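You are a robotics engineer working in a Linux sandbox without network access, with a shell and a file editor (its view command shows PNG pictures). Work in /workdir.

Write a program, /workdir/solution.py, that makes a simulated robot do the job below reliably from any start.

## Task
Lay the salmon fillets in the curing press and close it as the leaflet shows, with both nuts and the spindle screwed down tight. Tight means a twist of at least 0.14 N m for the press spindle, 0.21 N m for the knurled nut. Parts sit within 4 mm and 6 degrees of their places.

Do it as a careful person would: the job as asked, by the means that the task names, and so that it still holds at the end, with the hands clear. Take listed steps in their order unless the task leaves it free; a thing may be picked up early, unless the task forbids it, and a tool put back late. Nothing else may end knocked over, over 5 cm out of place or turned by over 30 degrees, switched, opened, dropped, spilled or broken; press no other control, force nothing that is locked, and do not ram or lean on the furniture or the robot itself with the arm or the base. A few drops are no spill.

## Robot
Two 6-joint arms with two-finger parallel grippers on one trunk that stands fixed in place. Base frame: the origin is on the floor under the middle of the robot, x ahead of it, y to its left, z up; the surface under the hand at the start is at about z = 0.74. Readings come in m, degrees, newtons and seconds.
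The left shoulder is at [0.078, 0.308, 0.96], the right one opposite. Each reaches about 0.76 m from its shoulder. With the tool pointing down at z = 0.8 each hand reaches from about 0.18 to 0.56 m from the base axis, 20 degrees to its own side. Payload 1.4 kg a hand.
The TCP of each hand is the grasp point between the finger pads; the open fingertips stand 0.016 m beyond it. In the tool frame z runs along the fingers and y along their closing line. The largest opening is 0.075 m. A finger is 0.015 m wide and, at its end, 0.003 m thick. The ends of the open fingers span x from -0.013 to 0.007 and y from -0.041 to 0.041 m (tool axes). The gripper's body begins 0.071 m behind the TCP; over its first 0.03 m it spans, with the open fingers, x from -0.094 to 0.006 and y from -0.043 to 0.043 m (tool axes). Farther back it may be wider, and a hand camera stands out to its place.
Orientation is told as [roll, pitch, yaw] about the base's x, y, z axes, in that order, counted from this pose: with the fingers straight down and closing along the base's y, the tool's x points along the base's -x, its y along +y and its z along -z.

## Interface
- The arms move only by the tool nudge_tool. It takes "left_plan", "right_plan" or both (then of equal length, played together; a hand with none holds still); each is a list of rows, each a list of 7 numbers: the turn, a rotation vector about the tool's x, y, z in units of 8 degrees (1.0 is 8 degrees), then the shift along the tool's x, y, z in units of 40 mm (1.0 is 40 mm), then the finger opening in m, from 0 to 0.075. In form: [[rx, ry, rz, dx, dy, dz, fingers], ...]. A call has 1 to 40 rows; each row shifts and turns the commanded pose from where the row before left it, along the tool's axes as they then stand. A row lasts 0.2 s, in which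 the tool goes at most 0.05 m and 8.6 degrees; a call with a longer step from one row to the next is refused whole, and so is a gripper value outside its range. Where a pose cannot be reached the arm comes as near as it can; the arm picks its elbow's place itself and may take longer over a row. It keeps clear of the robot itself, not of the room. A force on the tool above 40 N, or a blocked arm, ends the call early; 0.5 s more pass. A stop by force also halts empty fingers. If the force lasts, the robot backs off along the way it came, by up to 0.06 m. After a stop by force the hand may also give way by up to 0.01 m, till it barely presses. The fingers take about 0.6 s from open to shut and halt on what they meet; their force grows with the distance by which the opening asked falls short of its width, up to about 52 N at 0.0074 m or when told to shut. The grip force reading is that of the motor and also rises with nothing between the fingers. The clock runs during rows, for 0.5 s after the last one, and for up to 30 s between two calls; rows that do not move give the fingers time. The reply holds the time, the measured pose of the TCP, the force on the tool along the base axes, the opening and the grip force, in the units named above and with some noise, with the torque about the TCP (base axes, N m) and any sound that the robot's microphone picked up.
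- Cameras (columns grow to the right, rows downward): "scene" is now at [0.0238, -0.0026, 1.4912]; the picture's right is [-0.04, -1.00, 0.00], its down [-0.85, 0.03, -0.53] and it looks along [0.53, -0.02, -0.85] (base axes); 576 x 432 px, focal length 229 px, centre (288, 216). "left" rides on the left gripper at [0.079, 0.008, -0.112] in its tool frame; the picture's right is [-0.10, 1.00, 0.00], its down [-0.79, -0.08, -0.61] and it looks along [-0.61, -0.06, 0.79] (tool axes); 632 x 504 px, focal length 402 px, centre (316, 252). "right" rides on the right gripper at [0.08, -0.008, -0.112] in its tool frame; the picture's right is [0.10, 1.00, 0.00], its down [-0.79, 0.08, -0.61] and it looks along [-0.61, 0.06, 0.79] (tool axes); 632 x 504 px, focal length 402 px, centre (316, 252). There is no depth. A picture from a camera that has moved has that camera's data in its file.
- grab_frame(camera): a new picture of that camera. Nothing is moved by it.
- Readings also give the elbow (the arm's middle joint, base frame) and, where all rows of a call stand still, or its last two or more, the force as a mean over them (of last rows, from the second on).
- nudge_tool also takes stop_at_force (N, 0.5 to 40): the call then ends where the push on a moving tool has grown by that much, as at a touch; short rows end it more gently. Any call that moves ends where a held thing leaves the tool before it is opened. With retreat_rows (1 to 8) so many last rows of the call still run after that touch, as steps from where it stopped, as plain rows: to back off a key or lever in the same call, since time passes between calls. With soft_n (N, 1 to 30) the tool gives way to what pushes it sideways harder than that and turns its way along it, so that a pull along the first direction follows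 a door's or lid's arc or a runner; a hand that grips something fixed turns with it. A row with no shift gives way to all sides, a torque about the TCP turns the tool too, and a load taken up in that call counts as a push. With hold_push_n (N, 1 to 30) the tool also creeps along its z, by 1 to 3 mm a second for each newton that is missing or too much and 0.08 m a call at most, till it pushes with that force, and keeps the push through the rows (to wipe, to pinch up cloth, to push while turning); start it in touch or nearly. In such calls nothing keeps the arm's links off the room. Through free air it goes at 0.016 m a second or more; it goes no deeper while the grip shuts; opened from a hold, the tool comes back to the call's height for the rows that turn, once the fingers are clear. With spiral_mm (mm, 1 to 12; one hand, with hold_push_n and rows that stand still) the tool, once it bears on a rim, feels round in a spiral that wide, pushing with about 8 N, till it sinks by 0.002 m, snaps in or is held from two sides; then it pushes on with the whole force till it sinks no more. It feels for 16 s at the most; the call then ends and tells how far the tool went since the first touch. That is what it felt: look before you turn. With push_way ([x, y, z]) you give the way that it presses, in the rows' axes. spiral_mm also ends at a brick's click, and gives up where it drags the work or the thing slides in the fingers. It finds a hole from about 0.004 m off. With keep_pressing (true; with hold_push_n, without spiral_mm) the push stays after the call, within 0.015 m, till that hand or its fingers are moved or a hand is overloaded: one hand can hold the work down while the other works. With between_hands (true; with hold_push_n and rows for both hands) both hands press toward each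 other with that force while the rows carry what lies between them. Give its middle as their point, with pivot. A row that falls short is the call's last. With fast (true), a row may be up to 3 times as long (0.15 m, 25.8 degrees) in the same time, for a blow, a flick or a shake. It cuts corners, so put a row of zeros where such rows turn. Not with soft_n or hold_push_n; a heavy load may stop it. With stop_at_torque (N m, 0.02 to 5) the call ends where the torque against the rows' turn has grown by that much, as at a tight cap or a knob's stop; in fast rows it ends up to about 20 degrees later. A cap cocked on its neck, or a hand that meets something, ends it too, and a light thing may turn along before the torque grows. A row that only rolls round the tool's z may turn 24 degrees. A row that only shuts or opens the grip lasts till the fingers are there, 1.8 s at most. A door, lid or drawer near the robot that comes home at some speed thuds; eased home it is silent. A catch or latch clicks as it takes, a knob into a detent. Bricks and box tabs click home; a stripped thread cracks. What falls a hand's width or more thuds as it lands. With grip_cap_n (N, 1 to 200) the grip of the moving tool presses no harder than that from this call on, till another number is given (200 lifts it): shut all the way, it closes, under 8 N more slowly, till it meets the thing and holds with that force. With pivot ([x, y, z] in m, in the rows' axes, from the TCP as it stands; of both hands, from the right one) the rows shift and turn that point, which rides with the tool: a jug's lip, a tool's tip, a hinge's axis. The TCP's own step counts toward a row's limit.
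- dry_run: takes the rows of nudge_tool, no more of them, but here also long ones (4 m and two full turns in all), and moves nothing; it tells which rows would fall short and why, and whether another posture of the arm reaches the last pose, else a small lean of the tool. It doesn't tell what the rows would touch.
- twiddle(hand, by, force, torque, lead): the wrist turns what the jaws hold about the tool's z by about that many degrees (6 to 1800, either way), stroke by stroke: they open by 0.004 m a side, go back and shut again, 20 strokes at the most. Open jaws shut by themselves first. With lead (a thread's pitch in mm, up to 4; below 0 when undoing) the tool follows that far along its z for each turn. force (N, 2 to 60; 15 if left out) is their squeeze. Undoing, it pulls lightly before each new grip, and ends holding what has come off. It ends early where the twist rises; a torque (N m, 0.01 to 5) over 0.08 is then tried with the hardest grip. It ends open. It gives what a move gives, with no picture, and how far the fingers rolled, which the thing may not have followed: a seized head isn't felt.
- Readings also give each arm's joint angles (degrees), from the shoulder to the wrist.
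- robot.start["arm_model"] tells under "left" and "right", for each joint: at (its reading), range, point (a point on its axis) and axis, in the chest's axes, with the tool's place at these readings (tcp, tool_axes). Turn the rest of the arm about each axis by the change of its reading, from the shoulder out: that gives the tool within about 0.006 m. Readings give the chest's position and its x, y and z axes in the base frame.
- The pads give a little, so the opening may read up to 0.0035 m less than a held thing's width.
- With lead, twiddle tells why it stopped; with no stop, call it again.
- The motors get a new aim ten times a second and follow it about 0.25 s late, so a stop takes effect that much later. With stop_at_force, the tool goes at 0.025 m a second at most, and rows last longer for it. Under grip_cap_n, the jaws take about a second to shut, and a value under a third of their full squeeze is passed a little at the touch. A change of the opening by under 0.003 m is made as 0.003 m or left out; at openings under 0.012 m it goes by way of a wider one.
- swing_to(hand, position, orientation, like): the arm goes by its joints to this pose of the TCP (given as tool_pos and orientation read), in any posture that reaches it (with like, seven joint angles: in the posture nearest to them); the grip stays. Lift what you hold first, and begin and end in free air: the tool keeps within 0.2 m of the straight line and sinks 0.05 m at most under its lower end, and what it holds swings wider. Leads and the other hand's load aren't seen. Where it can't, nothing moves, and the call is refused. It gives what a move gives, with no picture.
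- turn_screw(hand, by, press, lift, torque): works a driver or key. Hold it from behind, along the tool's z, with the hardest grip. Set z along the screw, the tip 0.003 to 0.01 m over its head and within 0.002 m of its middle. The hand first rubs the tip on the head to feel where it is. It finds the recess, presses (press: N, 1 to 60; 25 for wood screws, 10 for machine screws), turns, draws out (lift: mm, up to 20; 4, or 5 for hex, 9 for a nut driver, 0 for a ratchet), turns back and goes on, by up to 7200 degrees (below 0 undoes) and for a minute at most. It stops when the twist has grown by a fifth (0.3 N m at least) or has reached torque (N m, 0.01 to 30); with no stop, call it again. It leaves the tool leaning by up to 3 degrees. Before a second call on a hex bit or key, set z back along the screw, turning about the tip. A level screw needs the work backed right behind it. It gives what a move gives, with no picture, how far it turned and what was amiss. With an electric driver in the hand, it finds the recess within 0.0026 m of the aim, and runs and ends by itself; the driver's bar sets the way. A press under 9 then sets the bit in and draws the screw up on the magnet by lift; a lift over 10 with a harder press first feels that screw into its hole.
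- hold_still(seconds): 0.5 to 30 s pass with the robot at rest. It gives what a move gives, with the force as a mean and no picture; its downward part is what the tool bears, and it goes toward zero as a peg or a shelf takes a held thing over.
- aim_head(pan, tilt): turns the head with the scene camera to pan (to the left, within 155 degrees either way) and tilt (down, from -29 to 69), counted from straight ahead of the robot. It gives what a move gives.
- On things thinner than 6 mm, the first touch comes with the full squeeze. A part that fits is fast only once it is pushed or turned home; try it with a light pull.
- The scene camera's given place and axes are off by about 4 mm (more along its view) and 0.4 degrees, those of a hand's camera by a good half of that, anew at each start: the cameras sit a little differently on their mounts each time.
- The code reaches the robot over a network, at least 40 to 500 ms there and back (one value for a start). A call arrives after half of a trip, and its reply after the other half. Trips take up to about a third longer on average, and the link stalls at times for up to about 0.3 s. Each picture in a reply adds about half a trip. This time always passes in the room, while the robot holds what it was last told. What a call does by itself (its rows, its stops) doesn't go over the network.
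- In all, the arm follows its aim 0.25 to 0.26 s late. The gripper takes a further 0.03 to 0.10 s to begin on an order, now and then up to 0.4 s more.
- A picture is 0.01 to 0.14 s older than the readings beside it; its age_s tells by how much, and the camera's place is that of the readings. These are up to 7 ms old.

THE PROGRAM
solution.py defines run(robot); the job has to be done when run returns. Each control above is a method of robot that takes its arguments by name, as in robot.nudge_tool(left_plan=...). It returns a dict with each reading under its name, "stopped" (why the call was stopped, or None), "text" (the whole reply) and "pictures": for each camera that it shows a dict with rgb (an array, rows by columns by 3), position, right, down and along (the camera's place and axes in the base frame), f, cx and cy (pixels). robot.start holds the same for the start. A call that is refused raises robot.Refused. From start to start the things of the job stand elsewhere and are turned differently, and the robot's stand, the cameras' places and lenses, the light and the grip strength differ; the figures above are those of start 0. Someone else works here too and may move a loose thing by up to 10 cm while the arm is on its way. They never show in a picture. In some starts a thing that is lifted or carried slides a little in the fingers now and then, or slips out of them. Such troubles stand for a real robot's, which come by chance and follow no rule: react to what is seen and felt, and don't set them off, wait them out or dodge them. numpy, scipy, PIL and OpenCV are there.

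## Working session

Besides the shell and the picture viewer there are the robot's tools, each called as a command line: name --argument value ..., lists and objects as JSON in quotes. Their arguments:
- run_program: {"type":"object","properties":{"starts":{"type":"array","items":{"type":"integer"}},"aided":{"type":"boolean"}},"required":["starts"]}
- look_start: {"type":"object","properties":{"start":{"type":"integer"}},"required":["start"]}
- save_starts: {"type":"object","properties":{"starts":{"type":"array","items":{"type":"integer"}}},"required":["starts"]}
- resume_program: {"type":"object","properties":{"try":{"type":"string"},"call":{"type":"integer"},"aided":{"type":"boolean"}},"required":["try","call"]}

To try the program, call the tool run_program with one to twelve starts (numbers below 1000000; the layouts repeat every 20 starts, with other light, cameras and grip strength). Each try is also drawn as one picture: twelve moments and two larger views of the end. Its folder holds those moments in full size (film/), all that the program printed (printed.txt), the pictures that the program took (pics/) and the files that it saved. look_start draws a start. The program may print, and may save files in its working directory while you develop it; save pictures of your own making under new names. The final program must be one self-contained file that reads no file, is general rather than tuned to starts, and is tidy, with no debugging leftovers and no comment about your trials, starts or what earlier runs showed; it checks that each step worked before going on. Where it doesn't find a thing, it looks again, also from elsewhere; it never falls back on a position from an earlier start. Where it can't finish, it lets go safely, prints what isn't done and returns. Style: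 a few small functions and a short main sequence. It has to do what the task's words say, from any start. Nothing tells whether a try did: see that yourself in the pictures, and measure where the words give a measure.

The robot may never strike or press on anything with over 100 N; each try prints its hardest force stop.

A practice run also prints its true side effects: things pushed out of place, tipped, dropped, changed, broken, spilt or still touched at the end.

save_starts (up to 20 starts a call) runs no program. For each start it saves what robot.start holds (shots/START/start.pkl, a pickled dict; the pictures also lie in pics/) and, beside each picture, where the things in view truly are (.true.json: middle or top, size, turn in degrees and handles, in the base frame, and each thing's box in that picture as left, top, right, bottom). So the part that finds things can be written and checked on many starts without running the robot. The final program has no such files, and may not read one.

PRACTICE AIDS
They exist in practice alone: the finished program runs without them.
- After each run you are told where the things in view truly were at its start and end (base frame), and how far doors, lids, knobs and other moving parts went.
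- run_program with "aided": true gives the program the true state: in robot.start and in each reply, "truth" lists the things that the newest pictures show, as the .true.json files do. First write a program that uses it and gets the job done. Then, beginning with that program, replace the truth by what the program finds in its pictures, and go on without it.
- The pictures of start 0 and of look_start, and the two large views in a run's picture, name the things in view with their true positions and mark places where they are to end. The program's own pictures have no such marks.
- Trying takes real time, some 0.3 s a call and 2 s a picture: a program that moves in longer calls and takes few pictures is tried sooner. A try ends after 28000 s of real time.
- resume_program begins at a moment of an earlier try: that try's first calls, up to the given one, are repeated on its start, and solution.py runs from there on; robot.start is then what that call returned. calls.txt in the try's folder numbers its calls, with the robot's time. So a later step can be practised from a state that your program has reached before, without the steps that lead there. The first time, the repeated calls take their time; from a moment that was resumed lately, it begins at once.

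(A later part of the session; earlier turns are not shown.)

View /workdir/pics/a.png

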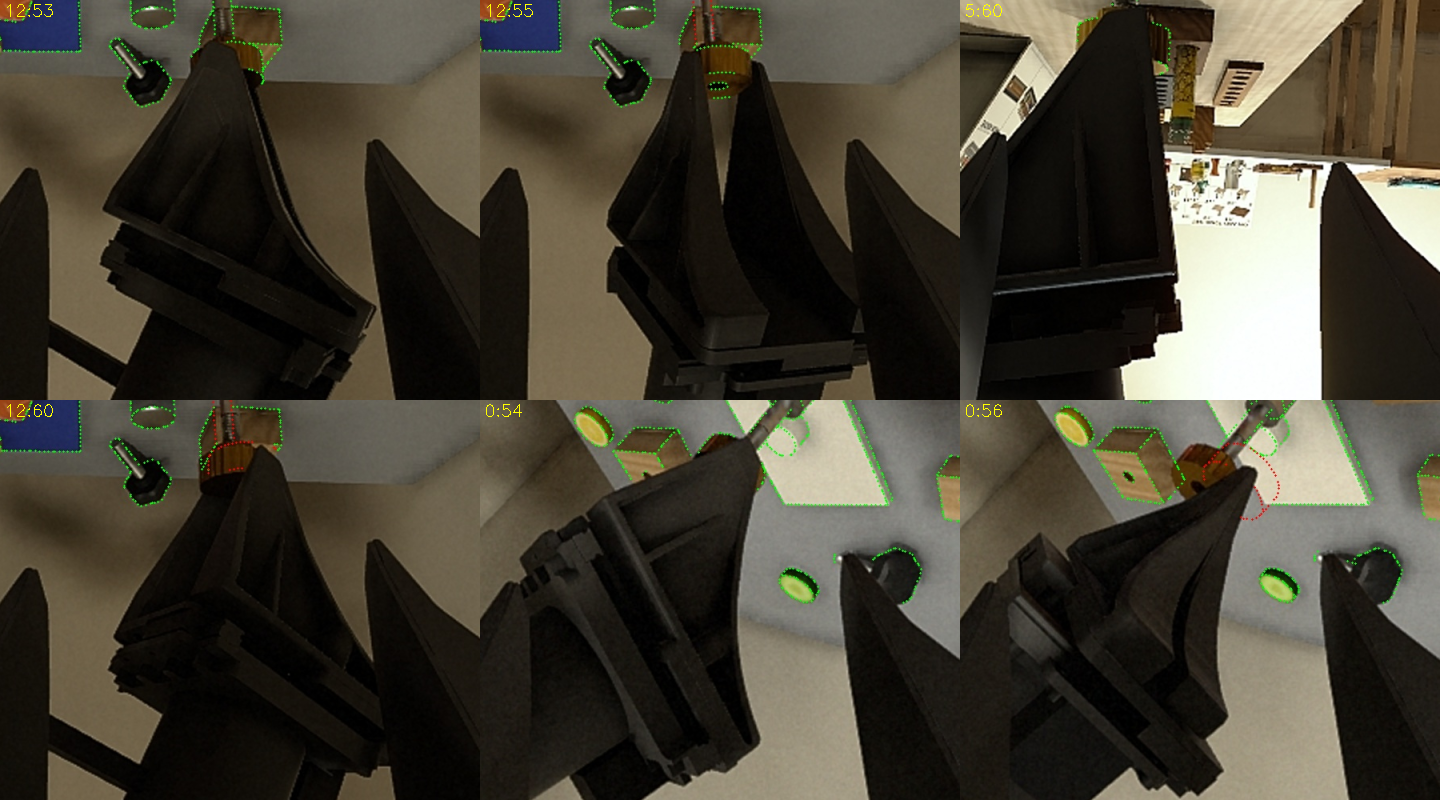

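```bash
cd /workdir && ls -la . src && wc -l src/* && cat build.sh
```

```text
.:
total 155136
drwxr-xr-x 10 agent agent      4096 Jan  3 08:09 .
drwxr-xr-x 22 root  root       4096 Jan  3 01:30 ..
-rw-r--r--  1 agent agent      5070 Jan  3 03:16 base.py
-rwxr-xr-x  1 agent agent       367 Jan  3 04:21 build.sh
-rw-r--r--  1 agent agent    299091 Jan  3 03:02 calib.pkl
-rw-r--r--  1 agent agent      7337 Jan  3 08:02 dev.py
-rw-r--r--  1 agent agent      3286 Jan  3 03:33 dims.py
-rw-r--r--  1 agent agent       534 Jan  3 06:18 ed.py
-rw-r--r--  1 agent agent      2449 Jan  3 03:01 finger.pkl
-rw-r--r--  1 agent agent      1085 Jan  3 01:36 kin.py
-rw-r--r--  1 agent agent      1768 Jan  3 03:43 lib.py
-rwxr-xr-x  1 agent agent       583 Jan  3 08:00 m.sh
-rw-r--r--  1 agent agent       753 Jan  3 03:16 main0.py
-rw-r--r--  1 agent agent       854 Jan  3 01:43 mont.py
-rw-r--r--  1 agent agent       457 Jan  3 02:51 mount.pkl
-rw-r--r--  1 agent agent      1283 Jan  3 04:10 o1.txt
-rw-r--r--  1 agent agent      1277 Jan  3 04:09 o2.txt
drwxr-xr-x  2 agent agent      4096 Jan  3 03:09 pics
drwxr-xr-x 47 agent agent      4096 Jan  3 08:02 runs
drwxr-xr-x 22 agent agent      4096 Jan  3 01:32 shots
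-rw-r--r--  1 agent agent     85209 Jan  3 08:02 solution.py
drwxr-xr-x  2 agent agent      4096 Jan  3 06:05 src
drwxr-xr-x  2 agent agent      4096 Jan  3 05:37 src_v1
drwxr-xr-x  2 agent agent      4096 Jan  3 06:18 src_v2
drwxr-xr-x  2 agent agent      4096 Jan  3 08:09 src_v3
drwxr-xr-x  3 agent agent      4096 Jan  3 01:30 start0
-rw-r--r--  1 agent agent 158208993 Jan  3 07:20 surv.pkl
-rw-r--r--  1 agent agent       495 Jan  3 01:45 t1.py
-rw-r--r--  1 agent agent      1059 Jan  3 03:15 t10.py
-rw-r--r--  1 agent agent      2058 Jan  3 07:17 t11.py
-rw-r--r--  1 agent agent       511 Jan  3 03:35 t12.py
-rw-r--r--  1 agent agent      1276 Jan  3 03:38 t13.py
-rw-r--r--  1 agent agent       427 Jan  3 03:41 t14.py
-rw-r--r--  1 agent agent       458 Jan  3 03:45 t15.py
-rw-r--r--  1 agent agent       545 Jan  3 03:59 t16.py
-rw-r--r--  1 agent agent       319 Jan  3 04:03 t17.py
-rw-r--r--  1 agent agent      2432 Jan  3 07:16 t18.py
-rw-r--r--  1 agent agent       845 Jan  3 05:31 t19.py
-rw-r--r--  1 agent agent       896 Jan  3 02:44 t2.py
-rw-r--r--  1 agent agent       784 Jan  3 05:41 t20.py
-rw-r--r--  1 agent agent      6554 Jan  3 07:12 t21.py
-rw-r--r--  1 agent agent      1216 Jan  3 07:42 t22.py
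-rw-r--r--  1 agent agent      4309 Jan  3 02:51 t3.py
-rw-r--r--  1 agent agent      2813 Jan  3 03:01 t4.py
-rw-r--r--  1 agent agent      4042 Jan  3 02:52 t5.py
-rw-r--r--  1 agent agent      2141 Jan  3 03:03 t6.py
-rw-r--r--  1 agent agent      1594 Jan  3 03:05 t7.py
-rw-r--r--  1 agent agent      2456 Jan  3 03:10 t8.py
-rw-r--r--  1 agent agent       491 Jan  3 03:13 t9.py
-rw-r--r--  1 agent agent       727 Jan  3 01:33 tr.py
-rw-r--r--  1 agent agent     10198 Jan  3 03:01 vis.py
-rw-r--r--  1 agent agent      1039 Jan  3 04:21 x1.py
-rw-r--r--  1 agent agent       793 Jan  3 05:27 x2.py
-rw-r--r--  1 agent agent      2098 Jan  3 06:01 x3.py
-rw-r--r--  1 agent agent        50 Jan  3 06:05 x4.py
-rw-r--r--  1 agent agent      1336 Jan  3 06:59 x5.py
-rw-r--r--  1 agent agent      1503 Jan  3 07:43 x6.py
-rw-r--r--  1 agent agent      4137 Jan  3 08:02 x7.py

src:
total 96
drwxr-xr-x  2 agent agent  4096 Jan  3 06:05 .
drwxr-xr-x 10 agent agent  4096 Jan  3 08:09 ..
-rw-r--r--  1 agent agent 10465 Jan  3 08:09 a_geom.py
-rw-r--r--  1 agent agent 11420 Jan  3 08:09 b_see.py
-rw-r--r--  1 agent agent  6482 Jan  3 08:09 c_arm.py
-rw-r--r--  1 agent agent 11467 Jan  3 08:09 d_world.py
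-rw-r--r--  1 agent agent  6807 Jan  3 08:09 e_move.py
-rw-r--r--  1 agent agent 15358 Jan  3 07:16 f_plan.py
-rw-r--r--  1 agent agent  6283 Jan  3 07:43 g_cell.py
-rw-r--r--  1 agent agent  5070 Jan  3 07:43 h_skill.py
-rw-r--r--  1 agent agent  2145 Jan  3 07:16 m_main.py
  236 src/a_geom.py
  242 src/b_see.py
  131 src/c_arm.py
  200 src/d_world.py
  134 src/e_move.py
  277 src/f_plan.py
  133 src/g_cell.py
  139 src/h_skill.py
   53 src/m_main.py
 1545 total
#!/bin/bash
# build.sh [experiment.py]: dev build; with "final" the plain program
cd /workdir
if [ "$1" = final ]; then cat src/*.py > solution.py; else (echo "import os; os.environ['OMP_NUM_THREADS']=os.environ['OPENBLAS_NUM_THREADS']='1'"; cat src/*.py dev.py $1) > solution.py; fi
python3 -c "import ast;ast.parse(open('solution.py').read())" && wc -l solution.py
```

```bash
cd /workdir && cat src/a_geom.py src/c_arm.py
```

```text
"""Packs the curing press as its leaflet shows and screws it down.

Every part has a small solid model. Its outline is fitted in the pictures, and one Kalman filter keeps the
parts' poses together with the arms' own errors. Grips and paths are chosen by reach and clearance.
Poses are 4x4 matrices in the base frame, lengths are metres (mm in the tables) and angles degrees.
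"""
import collections
import contextlib
import copy
import functools
import itertools

import cv2
import numpy as np
from numpy.linalg import inv, norm, solve
from scipy.spatial.transform import Rotation

TABLE = .74
UP = np.array([0, 0, 1.])
DOWNWARD = np.diag([-1., 1., -1., 1.])


class Trouble(Exception):
    """A step did not work."""


# ---------------------------------------------------------------- poses

def frame(R=np.eye(3), p=(0, 0, 0)):
    T = np.eye(4)
    T[:3, :3], T[:3, 3] = R, p
    return T


def shift(x=0., y=0., z=0.):
    return frame(p=(x, y, z))


def spin(axis, degrees):
    T = np.eye(4)
    i, j = {'x': (1, 2), 'y': (2, 0), 'z': (0, 1)}[axis]
    T[i, i] = T[j, j] = np.cos(np.radians(degrees))
    T[j, i] = np.sin(np.radians(degrees))
    T[i, j] = -T[j, i]
    return T


def twist(x):
    """The pose for a shift x[:3] and a rotation vector x[3:] in radians."""
    return frame(cv2.Rodrigues(np.array(x[3:], float))[0], x[:3])


def untwist(T):
    return np.r_[T[:3, 3], Rotation.from_matrix(T[:3, :3]).as_rotvec()]


def adjoint(T):
    R = T[:3, :3]
    return np.block([[R, np.cross(T[:3, 3], R.T).T], [0 * R, R]])


def apply(T, points):
    return np.asarray(points) @ T[:3, :3].T + T[:3, 3]


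def heading(v):
    return np.degrees(np.arctan2(v[1], v[0]))


def wrap(degrees, period=360):
    return (degrees + period / 2) % period - period / 2


def lean(T):
    return np.degrees(np.arccos(np.clip(T[2, 2], -1, 1)))


def level(T, z):
    """T set flat at the height z."""
    return shift(T[0, 3], T[1, 3], z) @ spin('z', heading(T[:3, 0]))


def between(A, B, steps):
    """Even steps from A, left out, to B."""
    x = untwist(inv(A) @ B)
    return [A @ twist(x * i / steps) for i in range(1, steps + 1)]


def hand_pose(p, azimuth, tilt, roll=0.):
    """The tool at p, leaning from straight down by tilt toward the azimuth, and rolled about itself."""
    return shift(*p) @ spin('z', azimuth) @ spin('y', -tilt) @ spin('z', roll) @ DOWNWARD


def spread(mm, degrees):
    """Standard deviations of a pose."""
    return np.r_[np.ones(3) * mm / 1000, np.radians(np.ones(3) * degrees)]


# ---------------------------------------------------------------- models of the parts

def slab(a, b, z0, z1, marks, r=0., x=0., y=0.):
    """An a by b prism with corners rounded by r. Its marks: s solid, t top rim, b bottom rim, v sides,
    h rim of a hole, o only the outline shows, r all edges are rounded by r, k six lobes."""
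    return np.array([x, y, a / 2, b / 2, r, z0, z1]) / 1000, marks


def drum(d, z0, z1, marks, x=0., y=0.):
    return slab(d, d, z0, z1, marks, d / 2, x, y)


def contour(x, y, a, b, r):
    arc = np.linspace(0, np.pi / 2, 8 if r else 1)
    corners = np.array([[1, 1], [-1, 1], [-1, -1], [1, -1]]) * [a - r, b - r] + [x, y]
    points = np.vstack([c + r * np.c_[np.cos(arc + k * np.pi / 2), np.sin(arc + k * np.pi / 2)]
                        for k, c in enumerate(corners)])
    return points[norm(points - np.roll(points, 1, 0), axis=1) > 1e-6]


def edges_of(size, marks):
    """Rows of point, direction, the two faces' normals, whether it shows only as an outline, and its radius."""
    x, y, a, b, r, z0, z1 = size
    radius = r if 'r' in marks else 0.
    ring = contour(x, y, a - radius, b - radius, r - radius)
    if 'k' in marks:
        ring *= 1 + .07 * np.cos(6 * np.arctan2(ring[:, 1:], ring[:, :1]))
    z0, z1 = z0 + radius, z1 - radius
    sides = np.roll(ring, -1, 0) - ring
    normals = np.c_[sides[:, 1], -sides[:, 0], 0 * sides[:, 0]] / norm(sides, axis=1)[:, None]
    lines = []
    for p, side, n, before in zip(ring, sides, normals, np.roll(normals, 1, 0)):
        if 't' in marks or 'h' in marks:
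            lines.append((np.r_[p, z1], np.r_[side, 0], UP, UP if 'h' in marks else n, 'o' in marks))
        if 'b' in marks:
            lines.append((np.r_[p, z0], np.r_[side, 0], -UP, n, 'o' in marks))
        if 'v' in marks:
            lines.append((np.r_[p, z0], UP * (z1 - z0), before, n, r > 0))
    return [np.r_[p + d * (i + .5) / count, d / norm(d), n1, n2, smooth, radius]
            for p, d, n1, n2, smooth in lines for count in [max(1, round(norm(d) / .002))] for i in range(count)]


def faces_of(size):
    """The planes that bound a solid, with a sphere round it."""
    x, y, a, b, r, z0, z1 = size
    angles = np.arange(0, 2 * np.pi, np.pi / (10 if r else 2))
    n = np.c_[np.cos(angles), np.sin(angles), 0 * angles]
    offsets = n[:, :2] @ [x, y] + abs(n[:, :2]) @ [a - r, b - r] + r
    return (np.vstack([n, UP, -UP]), np.r_[offsets, z1, -z0],
            np.array([x, y, (z0 + z1) / 2]), norm([a, b, (z1 - z0) / 2]))


def skin_of(size, step):
    """Points on a solid's top, bottom and sides."""
    x, y, a, b, r, z0, z1 = size
    axes = [np.linspace(lo, hi, 2 + int((hi - lo) / step)) for lo, hi in ((-a, a), (-b, b), (z0, z1))]
    points = np.array(list(itertools.product(*axes)))
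    points = points[(abs(points[:, 0]) == a) | (abs(points[:, 1]) == b) | np.isin(points[:, 2], (z0, z1))]
    core = np.clip(points[:, :2], [r - a, r - b], [a - r, b - r])
    out = points[:, :2] - core
    points[:, :2] = core + out * np.minimum(1, r / (norm(out, axis=1, keepdims=True) + 1e-9)) + [x, y]
    return points


class Kind:
    """A sort of part: its colour, its model and how rough that is (mm), the turn after which it looks the
    same (0 if round), and the ways in which it can lie on the table."""

    def __init__(self, name, colour, pieces, period=180, rough=.15, rests=(np.eye(4),)):
        self.name, self.colour, self.period, self.rough, self.rests = name, colour, period, rough, rests
        self.body, self.pieces = pieces[0][0], pieces
        self.height, self.bears = max(size[6] for size, _ in pieces), self.body[2] > .04
        self.edges = np.array([row for piece in pieces for row in edges_of(*piece)])
        self.solids = np.array([size for size, marks in pieces if 's' in marks])
        self.faces = [faces_of(size) for size in self.solids]
        self.radius = max(norm(centre) + r for _, _, centre, r in self.faces)
        self.skin = np.vstack([skin_of(size, max(.01, self.radius / 15)) for size in self.solids])
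        self.box = (self.skin.max(0) + self.skin.min(0)) / 2, np.ptp(self.skin, axis=0) / 2

    def stances(self):
        """The poses in which it may lie at a spot."""
        step = np.clip(.7 / self.radius, 4, 15)
        return [spin('z', turn) @ rest for rest in self.rests
                for turn in np.arange(0, 360 if lean(rest) else self.period or 1, step)
                if self is not LEAFLET or abs(wrap(turn)) < 15]

    def distance(self, points):
        """Signed distance of points in the part's frame from the part."""
        x, y, a, b, r, z0, z1 = self.solids.T[:, :, None]
        dx, dy = abs(points[:, 0] - x) - a + r, abs(points[:, 1] - y) - b + r
        flat = np.hypot(np.maximum(dx, 0), np.maximum(dy, 0)) + np.minimum(np.maximum(dx, dy), 0) - r
        dz = np.maximum(points[:, 2] - z1, z0 - points[:, 2])
        return (np.hypot(np.maximum(flat, 0), np.maximum(dz, 0)) + np.minimum(np.maximum(flat, dz), 0)).min(0)

    def hides(self, eye, points):
        """Which points the part hides from the eye, all in the part's frame."""
        hidden = np.zeros(len(points), bool)
        length = norm(points - eye, axis=1)
        rays = (points - eye) / length[:, None]
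        for normals, offsets, centre, radius in self.faces:
            k = np.flatnonzero(norm(centre - eye) ** 2 - (rays @ (centre - eye)) ** 2 < radius ** 2)
            slope = rays[k] @ normals.T + 1e-12
            t = (offsets - .0003 - normals @ eye) / slope
            enter, leave = np.where(slope < 0, t, 0).max(1), np.where(slope > 0, t, 9).min(1)
            hidden[k] |= enter < np.minimum(leave, length[k] - .0005)
        return hidden


ENDS = (-1, 1)
STUD_X = 118
BASE = Kind('press base', 'wood', [
    slab(280, 150, 3.6, 24, 'stbvr', 2.4),
    *(drum(17.9, 24, 128.2, 'stbv', s * STUD_X) for s in ENDS),
    *(drum(7.7, 128.2, 163, 'sv', s * STUD_X) for s in ENDS),
    *(drum(7.3, 24, 28, 'sbv', s * x, y) for s in ENDS for x, y in ((97.4, 0), (60, 64.5), (60, -64.5)))])
DISH = Kind('curing dish', 'blue', [
    slab(183.8, 117.4, .3, 35.8, 'tbv', 10.5), slab(179, 112.6, 0, 35.8, 'h', 9), slab(184, 118, 0, 4, 's', 11),
    *(slab(174, 2.4, 0, 35.7, 's', y=s * 57.5) for s in ENDS),
    *(slab(2.4, 108, 0, 35.7, 's', x=s * 90.7) for s in ENDS)], rough=.4)
RACK = Kind('drain rack', 'white', [
    slab(172.2, 106.3, 0, 8.3, 'st'), *(slab(5, 79.4, 0, 8.3, 'h', x=16 * i) for i in range(-4, 5)),
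    *(slab(3, 32, 8.3, 58, 'stv', x=s * 84) for s in ENDS)])
SACHET = Kind('juniper sachet', 'linen', [slab(70, 22.3, -.3, 18.3, 'stbvor', 7.8)], rough=.4)
FILLET = Kind('salmon fillet', 'salmon', [slab(93, 47.7, -.2, 26.6, 'stbvor', 2.7)], rough=.6)
LEMON = Kind('lemon slice', 'yellow', [drum(41.7, .3, 9.7, 'stbv')], 0, .25)
CUCUMBER = Kind('cucumber slice', 'green', [drum(40.9, .3, 9.8, 'stbv')], 0, .25)
PLATE = Kind('press plate', 'white', [slab(156, 103.8, .6, 7.4, 'stbv'), drum(27, 7.4, 25.9, 'stbv')])
CAP = Kind('thrust cap', 'steel', [drum(37.3, .2, 14.1, 'stbv')], 0)
BEAM = Kind('press beam', 'wood', [
    slab(272, 38.1, .4, 20, 'stbv'), drum(12.5, 0, 20, 'h'), *(drum(9, 0, 20, 'h', s * STUD_X) for s in ENDS)])
COLLAR = Kind('collar', 'red', [drum(27.7, 1, 8.9, 'stbv'), drum(8.8, 0, 8.9, 'h')], 0, .25)
NUT = Kind('knurled nut', 'brass', [drum(29.6, 5.1, 16.1, 'stbv'), drum(8.1, 0, 16.1, 'h'), drum(16, 0, 5, 's')], 0)
LYING = shift(-.06, 0, .0058) @ spin('y', 74)
SPINDLE = Kind('press spindle', 'black', [
    drum(45, 60.2, 74, 'stbvok'), drum(21.3, 50.3, 60.2, 'sbvo'), drum(11, 0, 50.3, 'sbvo')], 60, .4, (LYING, np.eye(4)))
BLOCK = Kind('spindle block', 'wood', [slab(60, 60, 0, 33.8, 'stbv'), drum(13.3, 0, 33.8, 'h')], 90, .3)
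BOARD = Kind('cutting board', 'blue salmon yellow green', [slab(260, 125, 0, 8, 'st', 3)], rough=1.2)
LEAFLET = Kind('leaflet', 'white', [slab(297, 420, -4, 0, 'st', x=148.5)], 360, 6, (shift(z=.004) @ spin('y', -60),))


# ---------------------------------------------------------------- the arms

JOINT_RANGE = np.array([[-148, -88, 2, -88, 2, -118.], [173, 118, 175, 88, 178, 118.]])
MOUNTS = {'left': twist([.08, .0089, -.1116, -.4961, -.5473, 1.6017]),
          'right': twist([.0798, -.0078, -.1115, -.5331, -.4835, 1.4154])}
OPEN = .075
FINGER_Z = np.array([16, 12, 6, 0, -8, -20, -32, -44, -56, -71.])
FINGER_THICK = np.array([2.75, 3.5, 4.5, 5.6, 6.9, 11.2, 16.3, 21.2, 25.8, 30])
FINGER_BACK = np.array([-3, -7.6, -13.4, -18.5, -25.5, -36.3, -47.5, -58, -72, -92])
HAND = [skin_of(size, 1) for size, _ in (slab(104, 100, -240, -62, '', x=-44), slab(95, 36, -130, -95, '', x=47))]


def finger(width, side):
    """The four corners of each section of a finger, in the tool's frame."""
    inner = .15 + np.maximum(0, -FINGER_Z) * .065
    corners = ((6.8, FINGER_THICK), (6.8, inner), (FINGER_BACK, inner), (FINGER_BACK, .7 * inner + .3 * FINGER_THICK))
    return np.stack([np.c_[x + 0 * y, side * (y + 500 * width), FINGER_Z] for x, y in corners], 1) / 1000


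class Chain:
    """An arm's kinematics, with the errors between what its motors read and where its hand is:
    joint offsets, sag under its weight, a shift and turn of the whole arm, and a rest that fades as it moves."""
    REST = spread(.7, .17)
    SIGMA = np.r_[np.radians([.7, .7, .7, 3, 3, 3]), np.radians([.1, .15, .7, 1]), spread(9, .6), REST]

    def __init__(self, name, belief):
        belief.add(self, self.SIGMA)
        self.belief, self.name, self.side, self.white = belief, name, 1 if name == 'left' else -1, None
        self.error, self.mount = np.zeros(len(self.SIGMA)), MOUNTS[name]
        self.shoulder = np.array([.06, .3 * self.side, .96])
        self.q, self.width = np.zeros(6), OPEN

    def links(self, q):
        s = self.side
        steps = (shift(*self.shoulder) @ spin('z', -s * q[0]), shift(.02) @ spin('y', q[1]),
                 shift(z=.264) @ spin('y', q[2] - 90), shift(.245, 0, .06) @ spin('y', q[3] - 90),
                 shift(z=-.074) @ spin('x', s * (q[4] - 90)), spin('z', s * q[5]), shift(-.044, 0, -.1663) @ DOWNWARD)
        return np.array(list(itertools.accumulate(steps, np.matmul)))

    def axes(self, links):
        """Each joint's motion as a twist about the origin, in columns."""
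        a = links[range(6), :3, [2, 1, 1, 1, 0, 2]] * np.array([-1, 1, 1, 1, 1, 1])[:, None]
        a[[0, 4, 5]] *= self.side
        return np.c_[np.cross(links[:6, :3, 3], a), a].T

    def solve(self, T):
        """The joint angles that read as T, and the reach to spare."""
        wrist = apply(T, [-.044, 0, -.1663]) - self.shoulder
        azimuth = heading(wrist)
        M = spin('z', -azimuth) @ T @ DOWNWARD
        pitch, yaw, roll = np.arctan2(M[0, 2], M[2, 2]), -np.arcsin(M[1, 2]), np.arctan2(M[1, 0], M[1, 1])
        out, up = norm(wrist[:2]) - .02 + .074 * np.sin(pitch), wrist[2] + .074 * np.cos(pitch)
        upper, fore, span = .264, np.hypot(.245, .06), np.hypot(out, up)
        bend = np.arccos(np.clip((span ** 2 - upper ** 2 - fore ** 2) / (2 * upper * fore), -1, 1))
        q1 = np.arctan2(out, up) - np.arctan2(fore * np.sin(bend), upper + fore * np.cos(bend))
        q2 = bend + np.arctan2(.06, .245)
        q = np.degrees([0, q1, q2, pitch + np.pi - q1 - q2, np.pi / 2 + self.side * yaw, self.side * roll])
        q[0] = -self.side * azimuth
        return q, upper + fore - span

    def weight(self, q):
        """The torque of the arm's weight on the shoulder, elbow and first two wrist joints."""
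        links = self.links(q)
        p = links[:, :3, 3]
        centres = np.array([(p[1] + p[2]) / 2, (p[2] + p[3]) / 2, (p[3] + p[4]) / 2, p[4] * .55 + p[6] * .45])
        forces = np.outer([1.3, 1, .45, 1.1], -9.8 * UP)
        loads = np.cumsum(np.c_[forces, np.cross(centres, forces)][::-1], 0)[::-1]
        return (self.axes(links)[:, 1:5].T * loads).sum(1)

    def slack(self, q):
        return np.degrees(self.error[:6] + np.r_[0, self.error[6:10] * self.weight(q), 0])

    def stance(self):
        return shift(*self.shoulder) @ twist(self.error[10:16]) @ shift(*-self.shoulder)

    def true_pose(self, q):
        return self.stance() @ self.links(q + self.slack(q))[6] @ twist(self.error[16:])

    def joints(self, T):
        """The readings at which the tool truly is at T, or None if it cannot get there."""
        q, spare = self.solve(inv(self.stance()) @ T @ twist(-self.error[16:]))
        if spare < .002:
            return None
        q = q - self.slack(q - np.degrees(self.error[:6]))
        return q if q[2] > 22 and (q > JOINT_RANGE[0] + 2).all() and (q < JOINT_RANGE[1] - 2).all() else None

    @property
    def tool(self):
        return self.true_pose(self.q)

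    pose = tool

    @property
    def camera(self):
        return self.tool @ self.mount

    def take_place(self, told):
        self.q = self.solve(told @ inv(MOUNTS[self.name]))[0]

    def sensitivity(self):
        axes = self.axes(self.links(self.q + self.slack(self.q)))
        return np.c_[axes, axes[:, 1:5] * self.weight(self.q), adjoint(shift(*self.shoulder)), adjoint(self.tool)]

    def correct(self, step):
        self.error += step

    def mask_hand(self, view):
        bodies = [np.vstack(pair) for side in ENDS for f in [finger(self.width, side)] for pair in zip(f, f[1:])]
        if view.owner is self:
            half = max(.046, self.width / 2 + .03)
            bodies.append([(.006, side * half, z) for side in ENDS for z in (-.0615, -.13)])
        else:
            bodies += HAND
        for body in bodies:
            points = apply(inv(view.owner.camera) @ self.tool, body)
            if points[:, 2].min() > .015:
                view.cover(points)

    def find_mount(self, view):
        """Where the camera truly sits, from the open fingers in its picture."""
        lines = [line for side in ENDS for f in [finger(OPEN, side)] for line in (f[:-1, 0], f[1:-2, 2], f[0, :2])]
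        points = np.array([a + (b - a) * t for line in lines for a, b in zip(line, line[1:]) for t in np.arange(.06, 1, .125)])
        along = np.repeat([(b - a) / norm(b - a) for line in lines for a, b in zip(line, line[1:])], 8, 0)
        C = inv(MOUNTS[self.name])
        k = view.pixels(apply(C, points))[:, 1] < 365
        A = adjoint(MOUNTS[self.name])
        fit = view.fit(points[k], along[k], C, A @ np.diag(spread(2.2, .1) ** 2) @ A.T)
        self.mount = inv(C @ twist(fit.error))
        return fit.share
```

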